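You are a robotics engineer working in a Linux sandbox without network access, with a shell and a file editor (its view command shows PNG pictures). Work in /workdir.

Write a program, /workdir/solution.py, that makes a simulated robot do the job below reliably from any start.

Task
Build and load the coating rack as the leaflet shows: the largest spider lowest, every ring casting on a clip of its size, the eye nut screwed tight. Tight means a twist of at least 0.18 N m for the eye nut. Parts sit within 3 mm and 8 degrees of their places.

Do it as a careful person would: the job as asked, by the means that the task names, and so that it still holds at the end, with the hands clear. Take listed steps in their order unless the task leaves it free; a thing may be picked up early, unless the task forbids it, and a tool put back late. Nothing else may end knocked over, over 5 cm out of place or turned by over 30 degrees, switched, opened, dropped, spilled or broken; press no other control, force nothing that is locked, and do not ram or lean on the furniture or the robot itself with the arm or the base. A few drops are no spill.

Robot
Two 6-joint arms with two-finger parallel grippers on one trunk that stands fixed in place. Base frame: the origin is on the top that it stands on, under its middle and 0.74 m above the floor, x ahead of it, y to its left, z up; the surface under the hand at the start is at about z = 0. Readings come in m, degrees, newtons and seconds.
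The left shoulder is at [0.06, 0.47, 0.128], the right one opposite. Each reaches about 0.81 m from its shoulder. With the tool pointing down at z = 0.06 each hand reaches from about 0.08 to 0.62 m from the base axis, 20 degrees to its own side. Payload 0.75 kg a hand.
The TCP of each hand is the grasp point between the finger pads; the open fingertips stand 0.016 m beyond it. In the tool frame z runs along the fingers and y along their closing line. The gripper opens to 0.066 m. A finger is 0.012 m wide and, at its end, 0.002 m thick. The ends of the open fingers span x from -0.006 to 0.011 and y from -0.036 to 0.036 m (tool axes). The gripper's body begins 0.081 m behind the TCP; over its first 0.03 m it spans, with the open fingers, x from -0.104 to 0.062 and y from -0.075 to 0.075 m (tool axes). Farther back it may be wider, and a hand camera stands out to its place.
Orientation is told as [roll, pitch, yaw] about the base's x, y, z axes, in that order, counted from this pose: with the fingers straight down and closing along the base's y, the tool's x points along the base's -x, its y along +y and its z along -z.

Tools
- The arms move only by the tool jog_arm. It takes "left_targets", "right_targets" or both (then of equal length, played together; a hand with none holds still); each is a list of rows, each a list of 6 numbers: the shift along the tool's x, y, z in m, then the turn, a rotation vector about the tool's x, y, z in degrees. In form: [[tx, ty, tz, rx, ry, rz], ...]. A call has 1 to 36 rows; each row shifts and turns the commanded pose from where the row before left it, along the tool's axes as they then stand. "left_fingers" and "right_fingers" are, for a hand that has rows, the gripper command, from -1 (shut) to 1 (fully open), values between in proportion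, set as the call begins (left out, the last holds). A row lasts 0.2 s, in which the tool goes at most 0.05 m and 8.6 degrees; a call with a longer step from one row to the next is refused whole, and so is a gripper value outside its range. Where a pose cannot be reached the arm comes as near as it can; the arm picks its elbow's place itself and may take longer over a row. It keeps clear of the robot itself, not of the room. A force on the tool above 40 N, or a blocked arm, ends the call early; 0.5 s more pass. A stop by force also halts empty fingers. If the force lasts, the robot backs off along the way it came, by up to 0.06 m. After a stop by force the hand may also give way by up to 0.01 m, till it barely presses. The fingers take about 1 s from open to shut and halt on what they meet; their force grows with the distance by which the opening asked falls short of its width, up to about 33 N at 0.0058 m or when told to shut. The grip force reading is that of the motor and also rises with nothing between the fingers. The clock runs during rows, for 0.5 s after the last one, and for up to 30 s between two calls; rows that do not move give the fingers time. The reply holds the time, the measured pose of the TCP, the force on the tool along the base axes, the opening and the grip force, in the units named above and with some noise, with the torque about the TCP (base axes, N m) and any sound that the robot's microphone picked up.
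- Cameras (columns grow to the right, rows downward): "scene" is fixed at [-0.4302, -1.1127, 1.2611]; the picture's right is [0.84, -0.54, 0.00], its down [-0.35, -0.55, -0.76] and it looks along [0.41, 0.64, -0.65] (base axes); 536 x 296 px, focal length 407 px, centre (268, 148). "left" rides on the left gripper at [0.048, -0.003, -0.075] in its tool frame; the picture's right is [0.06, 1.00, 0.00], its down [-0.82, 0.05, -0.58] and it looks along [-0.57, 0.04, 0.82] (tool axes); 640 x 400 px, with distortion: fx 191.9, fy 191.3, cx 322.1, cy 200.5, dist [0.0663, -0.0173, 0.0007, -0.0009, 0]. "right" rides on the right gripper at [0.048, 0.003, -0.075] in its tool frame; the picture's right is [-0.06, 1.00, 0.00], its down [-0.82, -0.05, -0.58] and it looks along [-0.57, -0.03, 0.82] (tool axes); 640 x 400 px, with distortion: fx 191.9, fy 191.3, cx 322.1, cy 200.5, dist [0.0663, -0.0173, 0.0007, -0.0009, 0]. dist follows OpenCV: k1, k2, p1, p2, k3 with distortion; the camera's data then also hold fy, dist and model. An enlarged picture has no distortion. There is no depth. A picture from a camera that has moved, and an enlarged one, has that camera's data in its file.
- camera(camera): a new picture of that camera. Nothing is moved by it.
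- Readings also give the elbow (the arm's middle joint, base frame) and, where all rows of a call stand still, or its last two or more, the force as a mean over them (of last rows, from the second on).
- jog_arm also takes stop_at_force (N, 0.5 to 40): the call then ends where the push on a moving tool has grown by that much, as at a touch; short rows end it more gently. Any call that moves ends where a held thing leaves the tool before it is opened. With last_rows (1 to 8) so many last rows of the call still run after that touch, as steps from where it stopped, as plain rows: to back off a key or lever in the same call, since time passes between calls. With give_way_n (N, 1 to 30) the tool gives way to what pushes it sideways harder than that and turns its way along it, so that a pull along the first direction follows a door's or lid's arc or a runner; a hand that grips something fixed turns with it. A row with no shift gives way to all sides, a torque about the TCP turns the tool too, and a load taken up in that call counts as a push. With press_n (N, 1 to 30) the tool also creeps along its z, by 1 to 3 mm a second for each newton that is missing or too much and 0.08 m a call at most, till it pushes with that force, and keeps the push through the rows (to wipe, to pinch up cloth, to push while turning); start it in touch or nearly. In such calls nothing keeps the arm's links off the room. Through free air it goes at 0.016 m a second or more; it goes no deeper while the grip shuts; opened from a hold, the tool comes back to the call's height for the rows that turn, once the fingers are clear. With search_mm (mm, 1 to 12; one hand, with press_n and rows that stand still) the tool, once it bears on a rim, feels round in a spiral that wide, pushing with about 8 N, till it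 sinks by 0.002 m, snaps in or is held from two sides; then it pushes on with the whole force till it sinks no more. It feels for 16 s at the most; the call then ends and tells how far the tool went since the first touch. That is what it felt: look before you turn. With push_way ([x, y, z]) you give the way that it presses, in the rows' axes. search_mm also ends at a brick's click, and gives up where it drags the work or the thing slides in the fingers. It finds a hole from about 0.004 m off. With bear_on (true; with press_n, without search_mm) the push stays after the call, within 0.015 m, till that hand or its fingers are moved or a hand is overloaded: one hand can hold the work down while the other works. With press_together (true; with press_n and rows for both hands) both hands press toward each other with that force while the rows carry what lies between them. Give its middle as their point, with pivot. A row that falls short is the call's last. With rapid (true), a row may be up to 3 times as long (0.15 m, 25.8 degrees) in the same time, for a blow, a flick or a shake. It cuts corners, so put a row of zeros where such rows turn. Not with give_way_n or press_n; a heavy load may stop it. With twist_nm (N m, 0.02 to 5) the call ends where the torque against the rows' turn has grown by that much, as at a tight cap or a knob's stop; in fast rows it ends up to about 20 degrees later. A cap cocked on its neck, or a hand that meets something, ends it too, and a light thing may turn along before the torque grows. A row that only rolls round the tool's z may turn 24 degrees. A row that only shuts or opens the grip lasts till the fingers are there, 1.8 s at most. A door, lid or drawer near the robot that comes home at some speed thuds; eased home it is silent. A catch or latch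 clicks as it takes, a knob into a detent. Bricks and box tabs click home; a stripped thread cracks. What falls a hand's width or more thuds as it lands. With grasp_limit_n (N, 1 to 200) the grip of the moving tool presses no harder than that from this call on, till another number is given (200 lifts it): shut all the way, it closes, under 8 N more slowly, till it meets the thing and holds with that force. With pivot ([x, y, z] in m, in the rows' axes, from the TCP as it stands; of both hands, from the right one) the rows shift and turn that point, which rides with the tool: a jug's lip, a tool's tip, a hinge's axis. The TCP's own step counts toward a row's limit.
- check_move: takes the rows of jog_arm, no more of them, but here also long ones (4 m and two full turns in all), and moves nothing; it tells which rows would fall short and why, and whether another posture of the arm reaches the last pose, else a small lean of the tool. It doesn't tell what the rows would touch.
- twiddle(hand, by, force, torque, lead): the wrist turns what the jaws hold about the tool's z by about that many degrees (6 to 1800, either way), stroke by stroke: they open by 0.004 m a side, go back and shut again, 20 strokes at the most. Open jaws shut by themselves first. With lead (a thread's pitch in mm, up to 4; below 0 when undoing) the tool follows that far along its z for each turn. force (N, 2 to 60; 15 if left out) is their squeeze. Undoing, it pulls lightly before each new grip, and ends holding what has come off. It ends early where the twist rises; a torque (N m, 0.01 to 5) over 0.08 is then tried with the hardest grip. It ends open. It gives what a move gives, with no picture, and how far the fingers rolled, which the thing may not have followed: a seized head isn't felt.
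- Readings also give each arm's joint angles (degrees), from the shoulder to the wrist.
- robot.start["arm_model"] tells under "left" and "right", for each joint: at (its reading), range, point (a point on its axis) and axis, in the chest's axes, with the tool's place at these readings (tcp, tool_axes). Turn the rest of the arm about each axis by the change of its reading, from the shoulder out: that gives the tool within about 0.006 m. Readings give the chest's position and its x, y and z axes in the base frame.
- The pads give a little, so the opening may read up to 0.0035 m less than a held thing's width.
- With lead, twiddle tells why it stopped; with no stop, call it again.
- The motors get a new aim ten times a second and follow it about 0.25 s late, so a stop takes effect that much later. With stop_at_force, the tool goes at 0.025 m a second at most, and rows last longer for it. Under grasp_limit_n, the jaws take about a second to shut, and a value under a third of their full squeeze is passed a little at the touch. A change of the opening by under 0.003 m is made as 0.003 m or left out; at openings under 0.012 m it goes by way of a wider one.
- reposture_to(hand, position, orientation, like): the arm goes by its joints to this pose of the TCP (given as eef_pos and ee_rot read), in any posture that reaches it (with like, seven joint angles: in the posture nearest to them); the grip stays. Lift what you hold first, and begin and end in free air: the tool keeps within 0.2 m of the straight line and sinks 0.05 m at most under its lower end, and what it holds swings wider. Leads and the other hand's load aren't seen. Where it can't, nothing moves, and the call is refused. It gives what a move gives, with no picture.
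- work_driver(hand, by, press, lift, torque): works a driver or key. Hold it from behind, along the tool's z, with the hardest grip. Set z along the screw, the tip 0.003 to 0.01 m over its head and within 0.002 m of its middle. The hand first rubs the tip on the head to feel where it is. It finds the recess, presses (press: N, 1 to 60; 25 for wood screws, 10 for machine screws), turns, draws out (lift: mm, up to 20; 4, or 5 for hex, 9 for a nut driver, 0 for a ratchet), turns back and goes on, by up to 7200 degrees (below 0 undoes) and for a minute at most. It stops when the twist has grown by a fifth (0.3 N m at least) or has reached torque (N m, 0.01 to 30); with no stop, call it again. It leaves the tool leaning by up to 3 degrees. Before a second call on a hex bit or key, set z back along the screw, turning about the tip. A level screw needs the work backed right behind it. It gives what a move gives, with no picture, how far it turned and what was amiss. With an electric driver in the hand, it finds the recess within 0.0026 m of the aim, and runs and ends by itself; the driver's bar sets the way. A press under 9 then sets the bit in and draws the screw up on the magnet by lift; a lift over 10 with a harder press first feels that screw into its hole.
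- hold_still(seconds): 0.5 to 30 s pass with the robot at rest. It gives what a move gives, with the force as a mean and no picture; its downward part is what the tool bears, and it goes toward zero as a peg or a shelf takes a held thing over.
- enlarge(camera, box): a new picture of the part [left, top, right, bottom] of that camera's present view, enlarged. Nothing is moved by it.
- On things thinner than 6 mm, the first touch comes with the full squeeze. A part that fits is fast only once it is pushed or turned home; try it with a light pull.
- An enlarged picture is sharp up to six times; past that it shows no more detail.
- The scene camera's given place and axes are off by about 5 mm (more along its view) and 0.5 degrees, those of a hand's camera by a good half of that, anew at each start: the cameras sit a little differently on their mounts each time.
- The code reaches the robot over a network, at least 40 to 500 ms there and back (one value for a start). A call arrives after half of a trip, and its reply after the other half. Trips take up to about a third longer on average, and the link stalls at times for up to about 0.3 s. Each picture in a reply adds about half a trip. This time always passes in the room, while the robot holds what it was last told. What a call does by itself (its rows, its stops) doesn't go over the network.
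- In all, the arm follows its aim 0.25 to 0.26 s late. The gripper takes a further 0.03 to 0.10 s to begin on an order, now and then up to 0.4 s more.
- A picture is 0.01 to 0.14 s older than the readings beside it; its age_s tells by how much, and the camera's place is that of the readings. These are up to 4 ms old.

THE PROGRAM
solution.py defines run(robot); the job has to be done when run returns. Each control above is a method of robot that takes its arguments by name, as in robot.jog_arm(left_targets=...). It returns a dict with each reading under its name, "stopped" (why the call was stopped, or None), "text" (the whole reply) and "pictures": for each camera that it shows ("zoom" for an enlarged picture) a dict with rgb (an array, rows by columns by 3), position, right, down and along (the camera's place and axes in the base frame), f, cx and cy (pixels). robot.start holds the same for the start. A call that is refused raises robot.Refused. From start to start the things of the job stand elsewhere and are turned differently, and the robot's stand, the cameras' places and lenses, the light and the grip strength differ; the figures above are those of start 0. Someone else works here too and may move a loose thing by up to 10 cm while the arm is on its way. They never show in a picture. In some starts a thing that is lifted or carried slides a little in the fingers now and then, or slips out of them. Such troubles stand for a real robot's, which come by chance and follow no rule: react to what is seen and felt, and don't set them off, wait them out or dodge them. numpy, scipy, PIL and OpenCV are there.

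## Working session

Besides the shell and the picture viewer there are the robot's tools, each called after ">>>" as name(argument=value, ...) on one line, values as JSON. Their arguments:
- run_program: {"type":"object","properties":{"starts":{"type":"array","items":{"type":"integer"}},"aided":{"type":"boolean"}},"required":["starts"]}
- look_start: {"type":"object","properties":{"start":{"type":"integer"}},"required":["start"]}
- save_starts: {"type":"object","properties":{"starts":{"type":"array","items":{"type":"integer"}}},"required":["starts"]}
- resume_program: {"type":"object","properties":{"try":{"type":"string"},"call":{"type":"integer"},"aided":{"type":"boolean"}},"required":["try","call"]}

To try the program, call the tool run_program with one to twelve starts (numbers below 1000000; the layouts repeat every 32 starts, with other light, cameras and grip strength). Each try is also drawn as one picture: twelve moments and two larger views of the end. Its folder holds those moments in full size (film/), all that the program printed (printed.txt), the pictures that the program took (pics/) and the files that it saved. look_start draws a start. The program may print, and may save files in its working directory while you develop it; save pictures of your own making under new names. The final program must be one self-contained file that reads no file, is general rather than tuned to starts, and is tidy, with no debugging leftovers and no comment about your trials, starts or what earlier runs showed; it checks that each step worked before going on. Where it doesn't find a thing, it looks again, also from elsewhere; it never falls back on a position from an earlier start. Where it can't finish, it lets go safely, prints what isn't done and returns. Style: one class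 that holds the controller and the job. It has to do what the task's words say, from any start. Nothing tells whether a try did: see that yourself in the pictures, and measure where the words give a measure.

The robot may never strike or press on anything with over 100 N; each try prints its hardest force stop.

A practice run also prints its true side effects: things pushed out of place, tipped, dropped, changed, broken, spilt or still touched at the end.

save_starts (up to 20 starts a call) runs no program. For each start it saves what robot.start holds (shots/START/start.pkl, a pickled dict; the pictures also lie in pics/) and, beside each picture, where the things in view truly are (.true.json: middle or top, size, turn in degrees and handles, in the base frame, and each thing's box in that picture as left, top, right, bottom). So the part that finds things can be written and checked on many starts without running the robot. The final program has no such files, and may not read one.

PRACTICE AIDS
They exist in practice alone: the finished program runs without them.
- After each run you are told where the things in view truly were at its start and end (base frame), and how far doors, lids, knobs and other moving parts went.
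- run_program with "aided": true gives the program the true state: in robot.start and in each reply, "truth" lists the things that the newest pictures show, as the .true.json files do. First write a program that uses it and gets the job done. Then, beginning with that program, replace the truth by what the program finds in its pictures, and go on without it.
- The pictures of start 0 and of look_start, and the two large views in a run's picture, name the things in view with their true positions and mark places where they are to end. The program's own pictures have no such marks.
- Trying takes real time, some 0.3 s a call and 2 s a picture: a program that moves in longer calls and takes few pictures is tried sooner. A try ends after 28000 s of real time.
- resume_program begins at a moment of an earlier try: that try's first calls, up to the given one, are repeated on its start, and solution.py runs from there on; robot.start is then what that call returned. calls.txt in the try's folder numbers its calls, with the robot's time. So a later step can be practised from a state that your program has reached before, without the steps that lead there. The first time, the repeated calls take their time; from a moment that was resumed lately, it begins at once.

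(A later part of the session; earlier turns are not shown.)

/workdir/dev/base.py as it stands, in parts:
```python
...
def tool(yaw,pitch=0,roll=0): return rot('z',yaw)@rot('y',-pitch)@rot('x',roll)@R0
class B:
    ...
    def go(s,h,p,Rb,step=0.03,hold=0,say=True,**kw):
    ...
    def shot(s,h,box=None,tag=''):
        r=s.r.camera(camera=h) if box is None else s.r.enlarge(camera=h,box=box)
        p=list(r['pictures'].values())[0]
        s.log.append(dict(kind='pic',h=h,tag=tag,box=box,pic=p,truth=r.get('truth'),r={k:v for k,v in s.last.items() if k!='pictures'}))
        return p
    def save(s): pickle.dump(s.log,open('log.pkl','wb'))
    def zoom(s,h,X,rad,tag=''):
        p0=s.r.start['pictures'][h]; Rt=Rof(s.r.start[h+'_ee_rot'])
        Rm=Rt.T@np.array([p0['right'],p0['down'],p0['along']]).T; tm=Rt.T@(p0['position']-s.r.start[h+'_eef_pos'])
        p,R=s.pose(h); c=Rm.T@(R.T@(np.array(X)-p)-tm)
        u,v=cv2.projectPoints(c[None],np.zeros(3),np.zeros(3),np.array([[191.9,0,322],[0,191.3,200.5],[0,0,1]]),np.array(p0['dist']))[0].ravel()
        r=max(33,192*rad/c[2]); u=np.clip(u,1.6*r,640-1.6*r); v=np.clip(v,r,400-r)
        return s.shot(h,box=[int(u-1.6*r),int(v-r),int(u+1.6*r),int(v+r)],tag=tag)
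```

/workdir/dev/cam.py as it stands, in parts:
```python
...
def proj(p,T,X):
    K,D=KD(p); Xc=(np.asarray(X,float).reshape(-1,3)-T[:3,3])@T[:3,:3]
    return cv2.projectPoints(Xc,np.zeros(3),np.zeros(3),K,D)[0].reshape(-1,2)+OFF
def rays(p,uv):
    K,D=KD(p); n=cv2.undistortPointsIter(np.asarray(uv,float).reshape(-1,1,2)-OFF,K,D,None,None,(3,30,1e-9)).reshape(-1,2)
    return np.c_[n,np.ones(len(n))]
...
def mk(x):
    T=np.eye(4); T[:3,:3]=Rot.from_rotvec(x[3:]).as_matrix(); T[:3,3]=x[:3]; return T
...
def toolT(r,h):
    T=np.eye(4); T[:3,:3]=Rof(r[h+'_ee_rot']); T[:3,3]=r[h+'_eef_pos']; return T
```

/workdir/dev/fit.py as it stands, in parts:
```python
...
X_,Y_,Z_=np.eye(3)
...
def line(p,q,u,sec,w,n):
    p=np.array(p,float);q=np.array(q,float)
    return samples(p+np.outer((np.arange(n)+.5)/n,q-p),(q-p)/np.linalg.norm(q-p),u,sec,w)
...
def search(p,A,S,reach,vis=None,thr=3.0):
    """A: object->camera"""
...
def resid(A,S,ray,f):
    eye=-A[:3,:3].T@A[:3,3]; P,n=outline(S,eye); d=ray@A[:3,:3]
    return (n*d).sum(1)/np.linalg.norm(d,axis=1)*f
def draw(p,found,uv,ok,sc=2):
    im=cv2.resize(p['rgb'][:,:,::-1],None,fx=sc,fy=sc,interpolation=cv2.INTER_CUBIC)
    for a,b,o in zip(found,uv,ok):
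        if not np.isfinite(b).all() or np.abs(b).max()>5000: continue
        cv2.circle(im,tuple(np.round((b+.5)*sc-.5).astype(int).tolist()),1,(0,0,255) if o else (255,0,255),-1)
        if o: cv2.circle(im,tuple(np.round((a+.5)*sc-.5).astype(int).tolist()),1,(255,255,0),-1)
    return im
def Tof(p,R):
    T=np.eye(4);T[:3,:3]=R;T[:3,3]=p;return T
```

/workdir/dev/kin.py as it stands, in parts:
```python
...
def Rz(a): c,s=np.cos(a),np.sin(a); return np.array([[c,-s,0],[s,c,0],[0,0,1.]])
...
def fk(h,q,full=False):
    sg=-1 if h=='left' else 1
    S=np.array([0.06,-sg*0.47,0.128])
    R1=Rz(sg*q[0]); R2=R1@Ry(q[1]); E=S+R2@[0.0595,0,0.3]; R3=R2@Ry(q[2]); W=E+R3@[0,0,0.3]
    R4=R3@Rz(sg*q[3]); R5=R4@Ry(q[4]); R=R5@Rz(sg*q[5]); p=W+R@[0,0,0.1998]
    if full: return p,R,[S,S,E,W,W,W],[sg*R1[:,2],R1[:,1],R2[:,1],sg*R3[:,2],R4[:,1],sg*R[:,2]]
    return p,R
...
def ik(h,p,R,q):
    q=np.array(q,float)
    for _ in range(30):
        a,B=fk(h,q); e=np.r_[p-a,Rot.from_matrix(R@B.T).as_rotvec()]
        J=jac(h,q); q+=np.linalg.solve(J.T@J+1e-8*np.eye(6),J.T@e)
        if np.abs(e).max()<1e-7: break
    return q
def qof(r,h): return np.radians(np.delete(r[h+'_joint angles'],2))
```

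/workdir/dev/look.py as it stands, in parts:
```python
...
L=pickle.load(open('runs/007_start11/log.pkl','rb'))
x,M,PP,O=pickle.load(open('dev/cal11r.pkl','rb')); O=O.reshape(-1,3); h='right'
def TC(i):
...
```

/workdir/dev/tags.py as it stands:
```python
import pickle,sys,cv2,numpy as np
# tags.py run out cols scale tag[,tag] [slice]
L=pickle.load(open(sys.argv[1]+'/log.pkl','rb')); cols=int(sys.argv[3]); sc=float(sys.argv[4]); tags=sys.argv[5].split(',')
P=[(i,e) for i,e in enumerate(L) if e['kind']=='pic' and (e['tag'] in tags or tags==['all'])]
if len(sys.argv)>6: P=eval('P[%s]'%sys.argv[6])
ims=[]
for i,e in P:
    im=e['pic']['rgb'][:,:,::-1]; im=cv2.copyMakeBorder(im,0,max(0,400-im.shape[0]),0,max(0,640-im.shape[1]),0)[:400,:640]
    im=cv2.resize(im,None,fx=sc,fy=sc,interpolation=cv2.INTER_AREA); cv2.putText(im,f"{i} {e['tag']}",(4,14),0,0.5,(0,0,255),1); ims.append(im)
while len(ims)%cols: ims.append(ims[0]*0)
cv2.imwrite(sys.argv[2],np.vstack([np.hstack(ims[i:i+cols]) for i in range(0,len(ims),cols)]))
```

View /workdir/view/a.png

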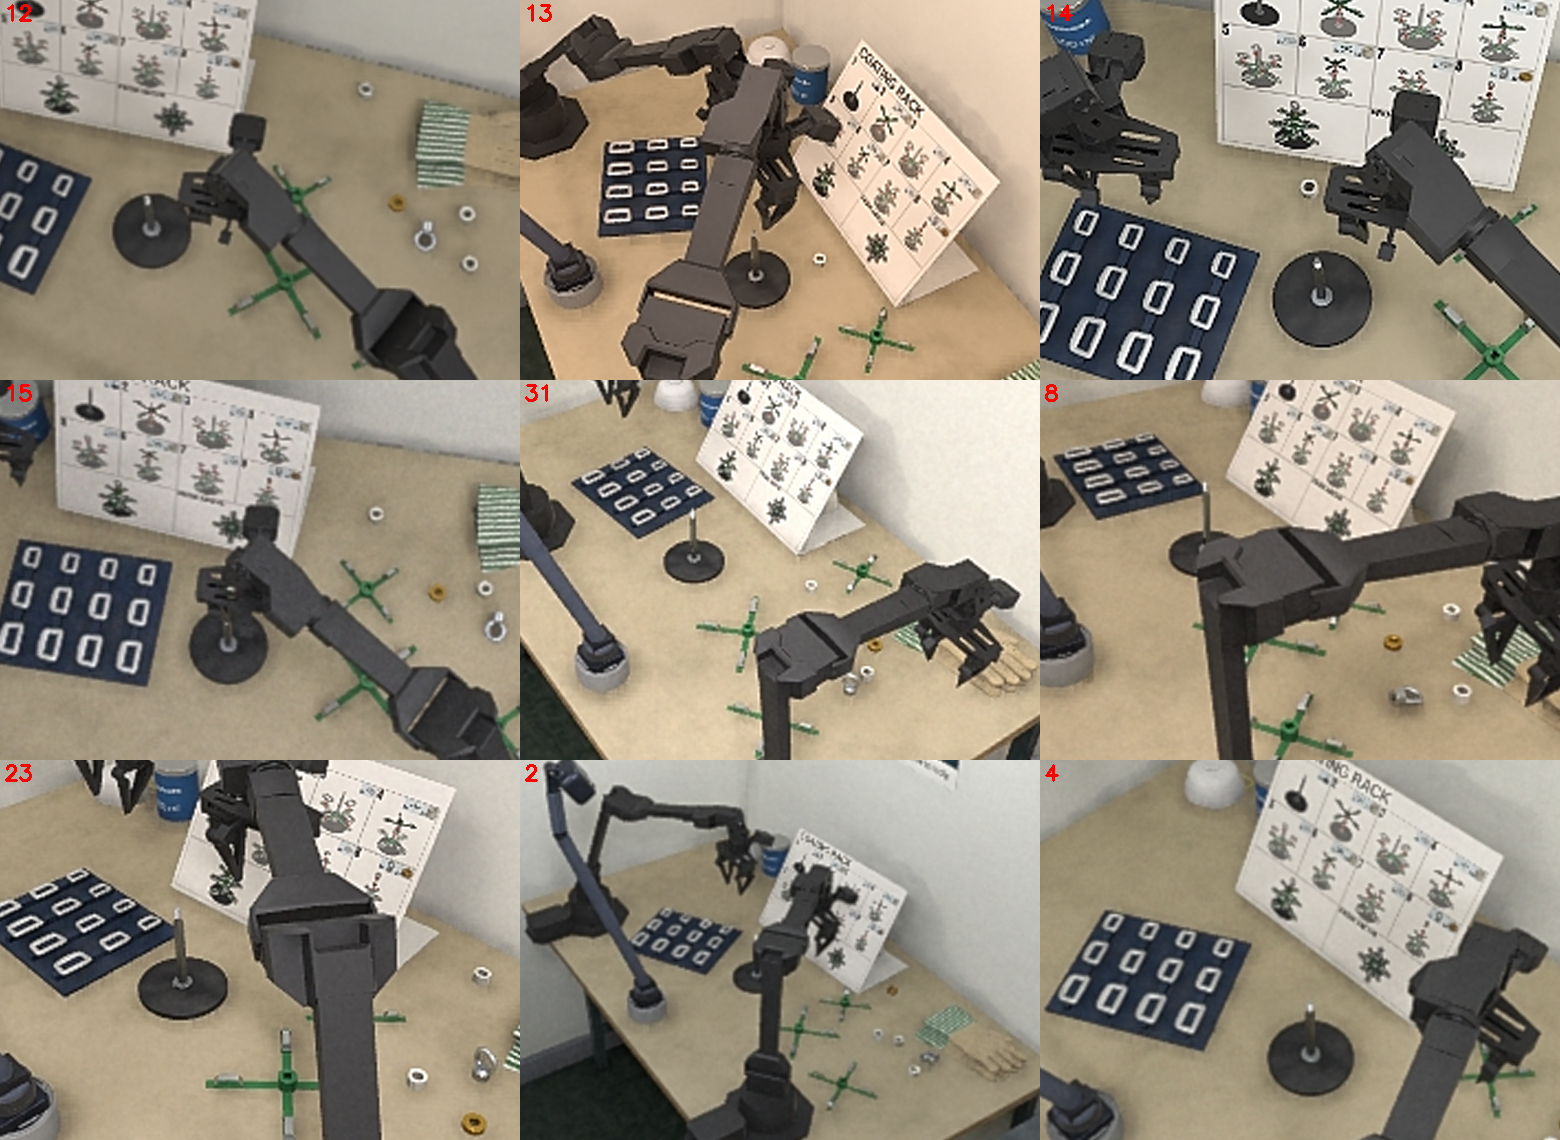

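```bash
cd /workdir; cat dev/a4.py; cat > dev/p1.py <<'E'
def run(robot):
    b=B(robot)
    b.go('right',[0.25,-0.3,0.3],tool(30,0),hold=0,say=False)
    h='left'
    b.go(h,[0.40,0.08,0.2],tool(-40,20),hold=3,say=False); b.shot(h,tag='leaf')
    b.zoom(h,[0.525,-0.05,0.05],0.04,tag='leaf'); b.zoom(h,[0.525,0.1,0.05],0.045,tag='leaf')
    b.go(h,[0.3,0.15,0.22],tool(0,0),hold=3,say=False)
    b.go('right',[0.3,-0.1,0.3],tool(90,75),hold=3,say=False)
    for y in (0,-45,-90,-135,-180):
        b.go(h,[0.3,0.15,0.22],tool(y,0),hold=4,say=False); b.shot('right',tag='grip'); b.zoom('right',[0.3,0.15,0.33],0.14,tag='gripz')
    b.go(h,[0.3,0.15,0.3],tool(-90,0),hold=0,say=False)
    b.go(h,[0.3,0.12,0.35],tool(-90,90),hold=4,say=False); b.shot('right',tag='grip'); b.zoom('right',[0.3,0.2,0.35],0.14,tag='gripz')
    b.save()
E
cat dev/base.py dev/kin.py dev/p1.py > solution.py
```

```text
import pickle,sys; sys.path.insert(0,'dev')
from cam import *
np.set_printoptions(precision=2,suppress=True,linewidth=170)
def Tof(p,R):
    T=np.eye(4);T[:3,:3]=R;T[:3,3]=p;return T
for run in sys.argv[1:]:
    D=pickle.load(open(run+'/pnp.pkl','rb'))
    D=[d for d in D if len(d[3])>=8]
    M=D[0][2]; M=M@mk(np.mean([un(np.linalg.inv(M)@d[2]) for d in D],0))
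    def qs(src):
        out=[]
        for d in D:
            qj=qof(d[6]['r'],'left'); Te=camT(d[5])@np.linalg.inv(M); qc=ik('left',Te[:3,3],Te[:3,:3],qj)
            out.append({'eef':d[0],'joint':qj,'cam':qc,'ec':(d[0]+qc)/2,'all':(d[0]+qc+qj)/3}[src])
        return out
    for a,b in (('eef','joint'),('cam','joint'),('eef','cam')):
        print(a,b,np.std([un(np.linalg.inv(Tof(*fk('left',u)))@Tof(*fk('left',v))) for u,v in zip(qs(a),qs(b))],0)*[1e3,1e3,1e3,57,57,57])
    for src in ('eef','joint','cam','ec','all'):
        Q=qs(src)
        def grav(q):
            p,R,P,A=fk('left',q,True)
            pts=[((P[1]+P[2])/2,1.0,1),((P[2]+P[3])/2,0.8,2),(P[3]+R[:,2]*0.07,1.0,5)]
            return np.array([sum(m*9.8*np.cross(c-P[j],[0,0,-1])@A[j] for c,m,l in pts if l>=j) for j in range(6)])
        G=[grav(q) for q in Q]
        def res(x):
            out=[]
            for d,q,g in zip(D,Q,G):
                T=mk(x[18:24]*[1,1,1,0,0,1])@Tof(*fk('left',q+x[:6]+x[12:18]*g))@M@mk(x[6:12])
                e=un(np.linalg.inv(T@np.linalg.inv(M))@d[1]@np.linalg.inv(M))
                out.append(e*[1e3,1e3,1e3,200,200,200])
            return np.r_[np.ravel(out),x*np.r_[np.ones(18)*3,np.ones(6)*300]]
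        s=least_squares(res,np.zeros(24),loss='soft_l1',f_scale=0.4)
        r=s.fun[:-24].reshape(-1,6)
        print(src,'rms mm/deg',r.std(0)*[1,1,1,.286,.286,.286],'  off',np.degrees(s.x[:6]),'g',np.degrees(s.x[12:18]))
```

>>> run_program(starts=[11], aided=true)

```text
start 11: the program ran to its end; ended at 33 s after 26 calls; force stops 0; side effects: none; picture: runs/010_start11/film.png
truly, at the start (base frame, m): spacer middle [0.427, -0.327, 0.008], turned -91.0 degrees; large spider middle [0.285, -0.225, 0.01], turned -45.0 degrees; large ring casting middle [0.255, 0.439, 0.023], turned -10.0 degrees; large ring casting middle [0.243, 0.374, 0.023], turned -10.0 degrees; large ring casting middle [0.232, 0.309, 0.023], turned -10.0 degrees; large ring casting middle [0.221, 0.244, 0.023], turned -10.0 degrees; spacer middle [0.395, -0.383, 0.008], turned -90.0 degrees; medium spider middle [0.27, -0.395, 0.01], turned -45.0 degrees; medium ring casting middle [0.332, 0.426, 0.023], turned -10.0 degrees; medium ring casting middle [0.32, 0.361, 0.023], turned -10.0 degrees; medium ring casting middle [0.309, 0.296, 0.023], turned -10.0 degrees; medium ring casting middle [0.298, 0.231, 0.023], turned -10.0 degrees; spacer middle [0.422, -0.55, 0.008], turned 75.0 degrees; small spider middle [0.445, -0.205, 0.01], turned -45.0 degrees; small ring casting middle [0.399, 0.414, 0.023], turned -10.0 degrees; small ring casting middle [0.387, 0.349, 0.023], turned -10.0 degrees
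truly, at the end (base frame, m): large spider middle [0.285, -0.225, 0.01], turned -45.0 degrees; large ring casting middle [0.255, 0.439, 0.023], turned -10.0 degrees; large ring casting middle [0.243, 0.374, 0.023], turned -10.0 degrees; large ring casting middle [0.232, 0.309, 0.023], turned -10.0 degrees; large ring casting middle [0.221, 0.244, 0.023], turned -10.0 degrees; medium spider middle [0.27, -0.395, 0.01], turned -45.0 degrees; medium ring casting middle [0.332, 0.426, 0.023], turned -10.0 degrees; medium ring casting middle [0.32, 0.361, 0.023], turned -10.0 degrees; medium ring casting middle [0.309, 0.296, 0.023], turned -10.0 degrees; medium ring casting middle [0.298, 0.231, 0.023], turned -10.0 degrees; spacer middle [0.422, -0.55, 0.008], turned 75.0 degrees; small spider middle [0.445, -0.205, 0.01], turned -45.0 degrees; small ring casting middle [0.399, 0.414, 0.023], turned -10.0 degrees; small ring casting middle [0.387, 0.349, 0.023], turned -10.0 degrees; small ring casting middle [0.376, 0.284, 0.023], turned -10.0 degrees; small ring casting middle [0.365, 0.219, 0.023], turned -10.0 degrees
```

```bash
cd /workdir; python3 dev/tags.py runs/010_start11 view/a.png 3 0.8 leaf,gripz
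```

```text
(no output)
```

View /workdir/view/a.png

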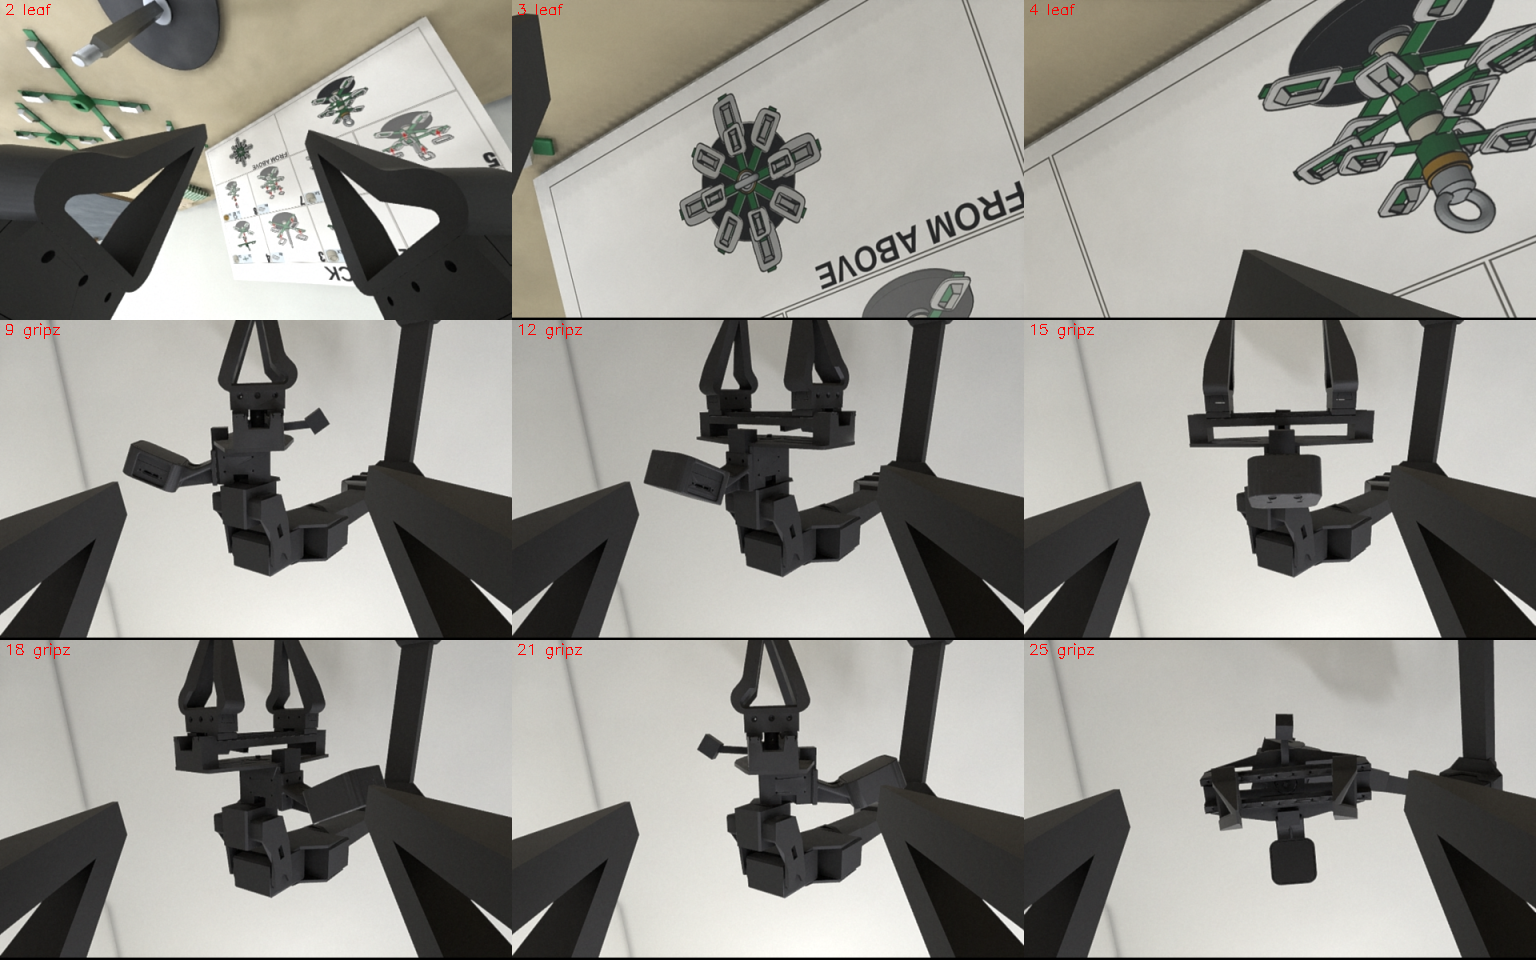

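```bash
cd /workdir; cat > dev/g1.py <<'E'
import pickle,sys; sys.path.insert(0,'dev')
from fit import *
L=pickle.load(open('runs/010_start11/log.pkl','rb'))
x,M,_,_=pickle.load(open('dev/cal11r.pkl','rb'))
def Q(r,h): T=toolT(r,h); return ik(h,T[:3,3],T[:3,:3],qof(r,h))
out=[]
for i,ax in ((9,0),(21,0),(15,1)):
    e=L[i]; r=e['r']
    C=Tof(*fk('right',Q(r,'right')+x[:6]))@M@mk(x[6:12])
    T=Tof(*fk('left',Q(r,'left')+np.radians([-0.54,0.06,-0.05,1.16,0.7,-1.33])))
    a,z=np.meshgrid(np.arange(-.125,.125,.0005),np.arange(-.23,.03,.0005))
    P=np.zeros((a.size,3)); P[:,ax]=a.ravel(); P[:,2]=z.ravel()
    uv=proj(e['pic'],C,P@T[:3,:3].T+T[:3,3]).astype(np.float32).reshape(*a.shape,2)
    im=cv2.remap(e['pic']['rgb'][:,:,::-1].copy(),uv[...,0],uv[...,1],cv2.INTER_LINEAR); im=(255*(im/255.)**.6).astype(np.uint8)
    for k in range(-120,121,20): cv2.line(im,(250+2*k,0),(250+2*k,520),(0,0,255) if k==0 else (255,200,0))
    for k in range(-220,21,20): cv2.line(im,(0,460+2*k),(500,460+2*k),(0,0,255) if k==0 else (255,200,0)); cv2.putText(im,str(k),(0,458+2*k),0,.4,(0,0,255))
    out.append(im)
a=L[3]['pic']['rgb'][100:350,180:420,::-1]; a=cv2.resize(a,(750,780),interpolation=cv2.INTER_CUBIC)
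b=L[4]['pic']['rgb'][0:310,280:640,::-1]; b=cv2.resize(b,(750,780),interpolation=cv2.INTER_CUBIC)
cv2.imwrite('view/a.png',np.vstack([np.hstack(out),np.hstack([a,b])]))
E
python3 dev/g1.py
```

```text
(no output)
```

View /workdir/view/a.png

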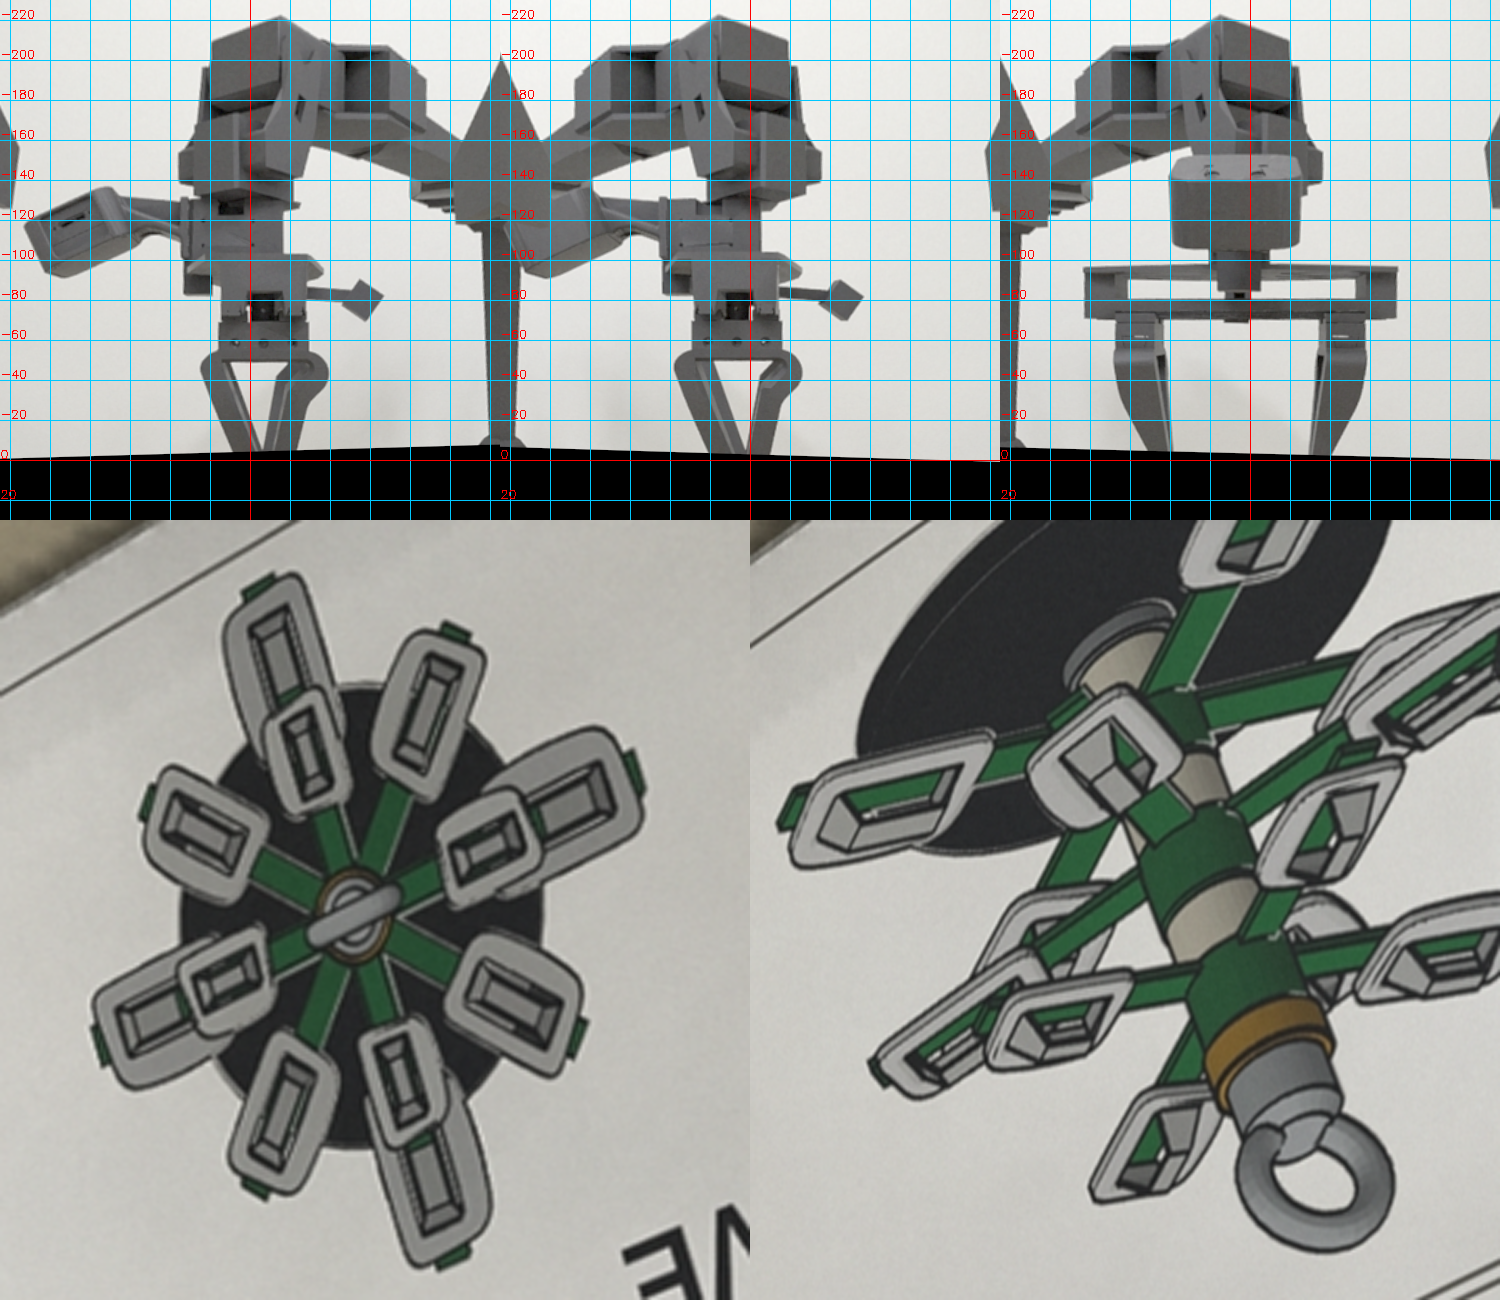

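```bash
cd /workdir; cat > dev/g2.py <<'E'
import pickle,sys; sys.path.insert(0,'dev')
from fit import *
np.set_printoptions(precision=2,suppress=True,linewidth=170)
MN={'left':Tof((0.0476,-0.0027,-0.0757),Rot.from_matrix(np.array([[0.0598,0.9982,0.0001],[-0.8169,0.049,-0.5747],[-0.5737,0.0343,0.8184]]).T).as_matrix()),
'right':Tof((0.0475,0.0029,-0.075),Rot.from_matrix(np.array([[-0.0596,0.9982,-0.0001],[-0.8168,-0.0488,-0.5749],[-0.5739,-0.0342,0.8182]]).T).as_matrix())}
if __name__=='__main__':
  V=[];keys={}
  for run in ('006_start11','006_start1'):
    for e in pickle.load(open(f'runs/{run}/log.pkl','rb')):
        if e['kind']=='pic' and e['tag']=='fing':
            V.append(dict(pic=e['pic'],h=e['h'],w=e['r'][e['h']+'_gripper_width'],k=keys.setdefault((int(run[9:]),e['h']),len(keys)),box=e['box']))
  print([(v['w'],v['box']) for v in V[:12]])
  for s in range(12):
    d=pickle.load(open(f'shots/{s}/start.pkl','rb'))
    for h in MN: V.append(dict(pic=d['pictures'][h],h=h,w=d[h+'_gripper_width'],k=keys.setdefault((s,h),len(keys))))
  # tip back, tip front, tip front outer, back edge far end, outer edge far end
  G0=np.array([[-6,0,16],[6,0,16],[6,2,16],[-17,0,-25],[14,12,-12]],float).ravel()
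  def model(g,w):
    g=g.reshape(-1,3)/1e3; out=[]
    for sg in (1,-1):
        b,f,o,bb,oo=(g+[0,w/2,0])*[1,sg,1]
        def ln(p,q,n,u):
            t=(q-p)/np.linalg.norm(q-p); u=np.array(u,float); u-=t*(u@t); return line(p+t*.0015,q-t*.0015,u/np.linalg.norm(u),(0,0,0),DARK,n)
        out+=[ln(b,f,5,(0,-sg,.3)),ln(b,bb,10,(-.3,-sg,0)),ln(o,oo,10,(1,0,.5))]
    return np.vstack(out)
  n=len(keys); x=np.r_[G0,np.zeros(6*n)]
  sig=np.r_[[.3,.3,.3,.3,.3,.3,1,1,1,5,3,.1,5,5,.1],([.002,.002,.003]+[.006]*3)*n]; x0=x.copy()
  A=lambda v,x:np.linalg.inv(MN[v['h']]@mk(x[15+6*v['k']:21+6*v['k']]))
  from scipy.sparse import lil_matrix
  for mm in (5,4,2,1,1):
    for v in V:
        v['ok'],v['found'],v['uv'],_=search(v['pic'],A(v,x),model(x[:15],v['w']),max(2.5,mm*v['pic']['f']/100),thr=6)
        if v['w']<.005: v['ok'][:]=False
    act=[v for v in V if v['ok'].any()]
    for v in act: v['ray']=rays(v['pic'],v['found'][v['ok']])
    def res(z):
        r=np.concatenate([resid(A(v,z),model(z[:15],v['w'])[v['ok']],v['ray'],np.sqrt(v['pic']['f']*200)) for v in act]); c=mm*.4
        return np.r_[np.sign(r)*np.sqrt(c*c*np.log1p((r/c)**2))/.4,(z-x0)/sig]
    s=least_squares(res,x,x_scale=sig,max_nfev=4); x=s.x; print(mm,np.median(np.abs(s.fun))*.4,x[:15],flush=True)
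  for kk,k in keys.items():
    if kk[0] in (1,11): print(kk,x[15+6*k:21+6*k]*[1e3,1e3,1e3,57,57,57])
  print(x[15:].reshape(-1,6).mean(0)*[1e3,1e3,1e3,57,57,57],x[15:].reshape(-1,6).std(0)*[1e3,1e3,1e3,57,57,57])
  cv2.imwrite('view/a.png',np.vstack([np.hstack([cv2.resize(draw(v['pic'],v['found'],v['uv'],v['ok'],1),(640,400)) for v in V[i:i+2]]) for i in (0,2,6)]))
E
time python3 dev/g2.py
```

```text
[(0.0659, None), (0.0659, [220, 120, 420, 245]), (0.05, None), (0.05, [220, 120, 420, 245]), (0.0329, None), (0.0329, [220, 120, 420, 245]), (0.0159, None), (0.0159, [220, 120, 420, 245]), (0.0, None), (0.0, [220, 120, 420, 245]), (0.0659, None), (0.0659, [220, 120, 420, 245])]
5 0.3418710902164223 [ -4.43  -0.04  15.4    5.71  -0.38  16.78   5.23   2.76  16.07 -19.3    4.01 -25.    11.65  12.87 -12.  ]
4 0.18483302195171142 [ -4.74  -0.14  16.     6.01  -0.01  16.21   4.89   2.23  15.84 -20.02   4.11 -25.    10.66  14.16 -12.  ]
2 0.10803375052767786 [ -4.81  -0.1   16.07   6.    -0.05  16.13   5.03   2.16  15.87 -19.68   4.09 -25.    10.66  14.45 -12.  ]
1 0.09648341506094052 [ -4.8   -0.08  16.26   6.    -0.04  16.27   5.15   2.1   15.88 -19.67   4.11 -25.    10.7   14.66 -12.  ]
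1 0.09730944439208708 [ -4.79  -0.09  16.25   6.    -0.04  16.27   5.15   2.1   15.88 -19.65   4.11 -25.    10.71  14.66 -12.  ]
(11, 'left') [-0.41  2.75  0.59 -0.36  0.32  0.03]
(11, 'right') [ 2.26  2.63 -1.29 -0.13  0.06  0.44]
(1, 'left') [ 1.76  1.15 -3.55 -0.1   0.24 -0.26]
(1, 'right') [ 0.87  0.73  1.04 -0.04 -0.26 -0.35]
[ 0.05  2.25  0.87 -0.12 -0.02 -0.01] [1.47 1.2  4.01 0.11 0.19 0.19]
real	1m39.025s
user	1m38.568s
sys	0m0.311s
```

View /workdir/view/a.png

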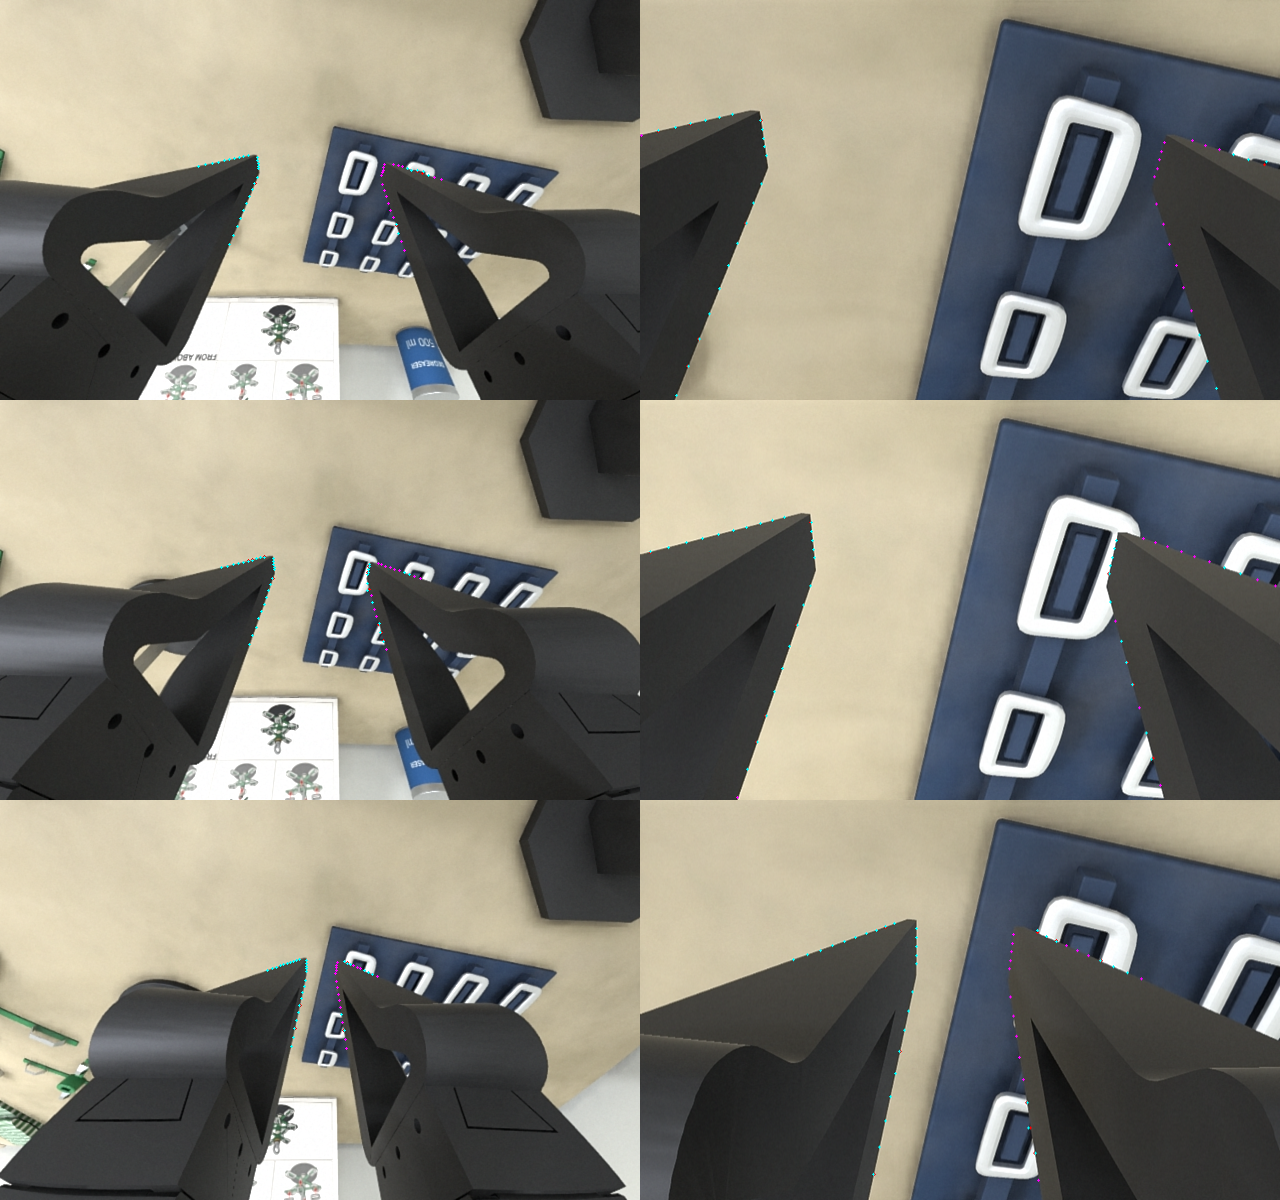

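```bash
cd /workdir; python3 dev/a4.py runs/006_start11 runs/006_start1; python3 - <<'E'
import sys; sys.path.insert(0,'/workdir/dev')
import json,glob,pickle,numpy as np
from cam import *
S={};err=[]
for s in range(32):
    for f in glob.glob(f'/workdir/shots/{s}/pics/*.true.json'):
        for t in json.load(open(f))['things']: S.setdefault(t['name'],set()).add((tuple(t['size']),t['tilt'],tuple(t['foot_top_z'])))
    d=pickle.load(open(f'/workdir/shots/{s}/start.pkl','rb'))
    for h in ('left','right'): err.append(np.r_[fk(h,qof(d,h))[0]-d[h+'_eef_pos']])
print(S); print(np.mean(err,0),np.std(err,0)); print({k:v for k,v in d['pictures']['left'].items() if k!='rgb'})
E
```

```text
eef joint [0.22 0.2  0.21 0.04 0.04 0.05]
cam joint [0.34 0.38 0.27 0.04 0.04 0.05]
eef cam [0.37 0.43 0.19 0.04 0.03 0.03]
eef rms mm/deg [0.17 0.27 0.22 0.06 0.05 0.03]   off [-0.52  0.48 -0.9   1.15  0.7  -1.31] g [-0.   -0.03  0.16 -0.46 -0.25  0.  ]
joint rms mm/deg [0.26 0.24 0.27 0.05 0.05 0.05]   off [-0.55  0.5  -0.67  1.14  0.61 -1.31] g [-0.   -0.04  0.11 -0.41 -0.34  0.  ]
cam rms mm/deg [0.17 0.21 0.19 0.06 0.05 0.02]   off [-0.54  0.48 -1.01  1.15  0.7  -1.32] g [ 0.   -0.04  0.18 -0.48 -0.26  0.  ]
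ec rms mm/deg [0.16 0.22 0.2  0.06 0.05 0.02]   off [-0.53  0.48 -0.97  1.15  0.7  -1.32] g [-0.   -0.03  0.17 -0.47 -0.26 -0.  ]
all rms mm/deg [0.18 0.22 0.21 0.05 0.05 0.02]   off [-0.54  0.49 -0.86  1.15  0.67 -1.32] g [-0.   -0.03  0.15 -0.45 -0.28 -0.  ]
eef joint [0.2  0.22 0.19 0.04 0.05 0.05]
cam joint [0.36 0.57 0.28 0.04 0.05 0.04]
eef cam [0.29 0.5  0.2  0.04 0.03 0.03]
eef rms mm/deg [0.29 0.23 0.22 0.09 0.08 0.05]   off [-0.29 -0.37  0.52  1.08 -0.97  1.06] g [-0.    0.03 -0.04  0.91  0.39 -0.  ]
joint rms mm/deg [0.25 0.29 0.23 0.08 0.1  0.06]   off [-0.3  -0.29  0.3   1.1  -0.94  1.08] g [-0.    0.02 -0.    1.04  0.55  0.  ]
cam rms mm/deg [0.29 0.19 0.2  0.07 0.07 0.04]   off [-0.25 -0.37  0.64  1.1  -0.95  1.07] g [-0.    0.02 -0.08  1.04  0.48 -0.  ]
ec rms mm/deg [0.29 0.2  0.2  0.08 0.08 0.04]   off [-0.27 -0.37  0.59  1.09 -0.96  1.06] g [ 0.    0.02 -0.06  0.97  0.44 -0.  ]
all rms mm/deg [0.26 0.22 0.19 0.08 0.08 0.05]   off [-0.28 -0.34  0.5   1.09 -0.95  1.07] g [ 0.    0.02 -0.04  1.    0.48 -0.  ]
{'spacer': {((0.022, 0.022, 0.016), 0, (0.0, 0.016))}, 'large spider': {((0.209, 0.209, 0.02), 0, (0.0, 0.02))}, 'large ring casting': {((0.054, 0.035, 0.005), 0, (0.02, 0.025))}, 'medium spider': {((0.174, 0.174, 0.02), 0, (0.0, 0.02))}, 'medium ring casting': {((0.045, 0.031, 0.005), 0, (0.02, 0.025))}, 'small spider': {((0.14, 0.14, 0.02), 0, (0.0, 0.02))}, 'small ring casting': {((0.035, 0.027, 0.005), 0, (0.02, 0.025))}, 'brass collar': {((0.026, 0.026, 0.01), 0, (0.0, 0.01))}, 'eye nut': {((0.04, 0.022, 0.049), 103, (-0.008, 0.025))}}
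[-6.77593564e-05  1.07578165e-04 -5.18115550e-05] [0.00020834 0.00021723 0.00026035]
{'position': array([0.2408, 0.4081, 0.3552]), 'right': array([-0.0598,  0.9982,  0.0022]), 'down': array([0.8229, 0.0481, 0.5662]), 'along': array([ 0.565 ,  0.0356, -0.8244]), 'f': 191.9, 'cx': 322.1, 'cy': 200.5, 'fy': 191.3, 'dist': array([ 0.0663, -0.0173,  0.0007, -0.0009,  0.    ]), 'model': 'radial', 'age_s': 0.055}
```

```bash
cd /workdir; cat dev/a2.py; cat dev/geo2.py
```

```text
import pickle,sys; sys.path.insert(0,'dev')
from cam import *
np.set_printoptions(precision=2,suppress=True,linewidth=170)
L=pickle.load(open(sys.argv[1]+'/log.pkl','rb'))
P=[e for e in L if e['kind']=='pic' and e['tag']=='tray']
tr=[t for t in P[0]['truth'] if 'ring' in t['name']]
G=np.array([[a,(1.5-j)*0.066] for a in (-0.078,0,0.068) for j in range(4)])
C=np.array([t['centre'][:2] for t in tr])
def grid(x): return np.c_[G@Rz(x[2])[:2,:2].T+x[:2],np.full(12,0.0228)]
s=least_squares(lambda x:(grid(x)[:len(C),:2]-C).ravel(),[0.3,0.3,0]); print('grid res',np.abs(s.fun).max()*1e3)
X=grid(s.x); out=[]
for e in P:
    p=e['pic'];T0=camT(p);T=T0.copy()
    g=p['rgb'].min(2).astype(np.float32)
    thr=110
    cs,hi=cv2.findContours((cv2.resize(g,None,fx=4,fy=4,interpolation=cv2.INTER_CUBIC)>thr).astype(np.uint8),cv2.RETR_CCOMP,cv2.CHAIN_APPROX_NONE)
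    B=[]
    for c,hh in zip(cs,hi[0]):
        if hh[3]<0 and hh[2]>=0:
            uv=(c[:,0]+0.5)/4-0.5
            if uv.min()<2 or uv[:,0].max()>637: continue
            W=onplane(p,T,uv,0.0228)[:,:2].astype(np.float32); (cx,cy),(a,b),_=cv2.minAreaRect(W); A=cv2.contourArea(W)
            if 0.02<min(a,b)<0.045 and 0.028<max(a,b)<0.066 and A/a/b>0.88: B.append(uv)
    for it in range(4):
        U=[];Y=[]
        for uv in B:
            m=cv2.moments((onplane(p,T,uv,0.0228)[:,:2]*1000).astype(np.float32)); c=np.array([m['m10']/m['m00']/1e3,m['m01']/m['m00']/1e3,0.0228])
            d=np.linalg.norm(X-c,axis=1)
            if d.min()<(0.03 if it==0 else 0.003): U.append(proj(p,T,c)[0]);Y.append(X[d.argmin()])
        if len(U)<6: break
        U=np.array(U);Y=np.array(Y)
        s=least_squares(lambda x:(proj(p,T@mk(x),Y)-U).ravel(),np.zeros(6),loss='soft_l1',f_scale=0.3); T=T@mk(s.x)
    if len(U)<6: continue
    Tt=toolT(e['r'],'left'); M=np.linalg.inv(Tt)@T0; Te=T@np.linalg.inv(M)
    q=ik('left',Tt[:3,3],Tt[:3,:3],qof(e['r'],'left')); qt=ik('left',Te[:3,3],Te[:3,:3],q)
    d=un(np.linalg.inv(Tt)@Te)
    print(len(U),'%.2f'%s.fun.std(),'dp',(Te[:3,3]-Tt[:3,3])*1e3,'drotW',np.degrees(Rot.from_matrix(Te[:3,:3]@Tt[:3,:3].T).as_rotvec()),'tool',d[:3]*1e3,np.degrees(d[3:]),'q',np.degrees(q).round(0))
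    out.append((q,T,M,U,Y,p,e))
pickle.dump(out,open(sys.argv[1]+'/pnp.pkl','wb'))
import pickle,sys; sys.path.insert(0,'dev')
from fit import *
np.set_printoptions(precision=2,suppress=True,linewidth=170)
def ring(l,w,a,b,r,rc,ch=WHITE):
    """l,w outer half sizes; a,b section halves; r fillet; rc outer corner radius"""
    sec=(a,b,r); out=[]
    for s in (1,-1):
        out+= [line([-(l-rc),s*(w-a),b],[l-rc,s*(w-a),b],s*Y_,sec,ch,8),line([s*(l-a),-(w-rc),b],[s*(l-a),w-rc,b],s*X_,sec,ch,4)]
        out+= [line([-(l-2*a-.001),s*(w-a),b],[l-2*a-.001,s*(w-a),b],-s*Y_,sec,ch,7),line([s*(l-a),-(w-2*a-.001),b],[s*(l-a),w-2*a-.001,b],-s*X_,sec,ch,3)]
    for k,(sx,sy) in enumerate(((1,1),(-1,1),(-1,-1),(1,-1))):
        out.append(placed(circle(rc-a,b,1,sec,ch,3,k*90,k*90+90),np.eye(3),[sx*(l-rc),sy*(w-rc),0]))
    return np.vstack(out)
if __name__=='__main__':
  D=pickle.load(open('runs/006_start11/pnp.pkl','rb'))
  yaw=np.radians(-10)
  for name,g,c in (('L',[27,17.5,4.5,2.5,2,8],(0.232,0.309)),('M',[22.5,15.5,4.2,2.5,2,7],(0.32,0.361)),('S',[17.5,13.5,3.8,2.5,2,7],(0.387,0.349))):
    Y=np.vstack([d[4] for d in D]); c=Y[np.linalg.norm(Y[:,:2]-c,axis=1).argmin()]
    x=np.r_[g,0,0,0,-10.]
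    def A(d,x): return np.linalg.inv(d[1])@Tof(np.r_[c[:2]+x[6:8]/1e3,0.0228-x[3]/1e3+x[8]/1e3],Rz(np.radians(x[9])))
    DD=[d for d in D if np.linalg.norm(d[4]-c,axis=1).min()<1e-4 and len(d[4])>7]
    for reach in (3,2,2):
        S=ring(*x[:6]/1e3); F=[search(d[5],A(d,x),S,reach) for d in DD]; Ry_=[rays(d[5],f[1][f[0]]) for d,f in zip(DD,F)]
        def res(x):
            S=ring(*x[:6]/1e3); return np.concatenate([resid(A(d,x),S[f[0]],r,192) for d,f,r in zip(DD,F,Ry_)])
        s=least_squares(res,x,loss='soft_l1',f_scale=.2); x=s.x
    print(name,x,np.median(np.abs(s.fun)))
  from look import *
  o=np.array([.452,-.443,0]); 
  cv2.imwrite('view/a.png',np.hstack([sect(36,o+[0,0,.007],X_,Y_,(-30,35),(-30,30),.1),sect(46,o+[0,0,.007],X_,Y_,(-30,35),(-30,30),.1),sect(41,o+[0,0,.007],X_,Y_,(-30,35),(-30,30),.1)]))
  print([TC(i)[:3,3]-o for i in (36,46,41,51)])
```

```bash
cd /workdir; cat > dev/g3.py <<'E'
import pickle,sys; sys.path.insert(0,'dev')
from fit import *
np.set_printoptions(precision=2,suppress=True,linewidth=170)
D=[d for d in pickle.load(open('runs/006_start11/pnp.pkl','rb')) if len(d[3])>=8]
Y=np.unique(np.vstack([d[4] for d in D]),axis=0); c=Y.mean(0); yaw=np.radians(-10)
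W=Tof([c[0],c[1],0],Rz(yaw)); print(c,(Y-W[:3,3])@W[:3,:3]*1e3)
BLUE=(-.8,0,.4)
def tray(g):
    x0,x1,y0,y1,h=g/1e3; sec=(.001,h/2,.0005)
    return np.vstack([line([x0+.001,y0+.01,h/2],[x0+.001,y1-.01,h/2],-X_,sec,BLUE,12),line([x1-.001,y0+.01,h/2],[x1-.001,y1-.01,h/2],X_,sec,BLUE,12),line([x0+.01,y0+.001,h/2],[x1-.01,y0+.001,h/2],-Y_,sec,BLUE,12),line([x0+.01,y1-.001,h/2],[x1-.01,y1-.001,h/2],Y_,sec,BLUE,12)])
x=np.array([-112,100,-132,132,8.])
for reach in (10,5,3,2):
    F=[search(d[5],np.linalg.inv(d[1])@W,tray(x),reach,thr=10) for d in D]; R=[rays(d[5],f[1][f[0]]) for d,f in zip(D,F)]
    s=least_squares(lambda x:np.concatenate([resid(np.linalg.inv(d[1])@W,tray(x)[f[0]],r,192) for d,f,r in zip(D,F,R)]),x,loss='cauchy',f_scale=reach/6); x=s.x; print(x,np.median(np.abs(s.fun)))
# leaflet corners in start 11, triangulated from the scene picture and hand pictures
d=pickle.load(open('shots/11/start.pkl','rb')); p=d['pictures']['scene']
cv2.imwrite('view/a.png',np.hstack([cv2.resize(p['rgb'][:,:,::-1],None,fx=2,fy=2,interpolation=cv2.INTER_CUBIC),cv2.copyMakeBorder(draw(D[3][5],F[3][1],F[3][2],F[3][0],1),0,192,0,0,0)]))
E
python3 dev/g3.py
```

```text
[0.31 0.33 0.02] [[-74.43 -99.18  22.8 ]
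 [-74.59 -33.18  22.8 ]
 [-74.74  32.82  22.8 ]
 [-74.9   98.82  22.8 ]
 [  3.57 -98.99  22.8 ]
 [  3.41 -32.99  22.8 ]
 [  3.25  33.01  22.8 ]
 [  3.1   99.01  22.8 ]
 [ 71.57 -98.83  22.8 ]
 [ 71.41 -32.83  22.8 ]
 [ 71.25  33.17  22.8 ]
 [ 71.1   99.17  22.8 ]]
[-116.74  107.37 -135.72  134.56    5.53] 0.128613262458862
[-116.55  107.26 -135.5   134.34    6.02] 0.11205690132103074
[-116.53  107.24 -135.48  134.32    6.06] 0.10871408838635369
[-116.53  107.25 -135.5   134.33    6.04] 0.10996274509291462
```

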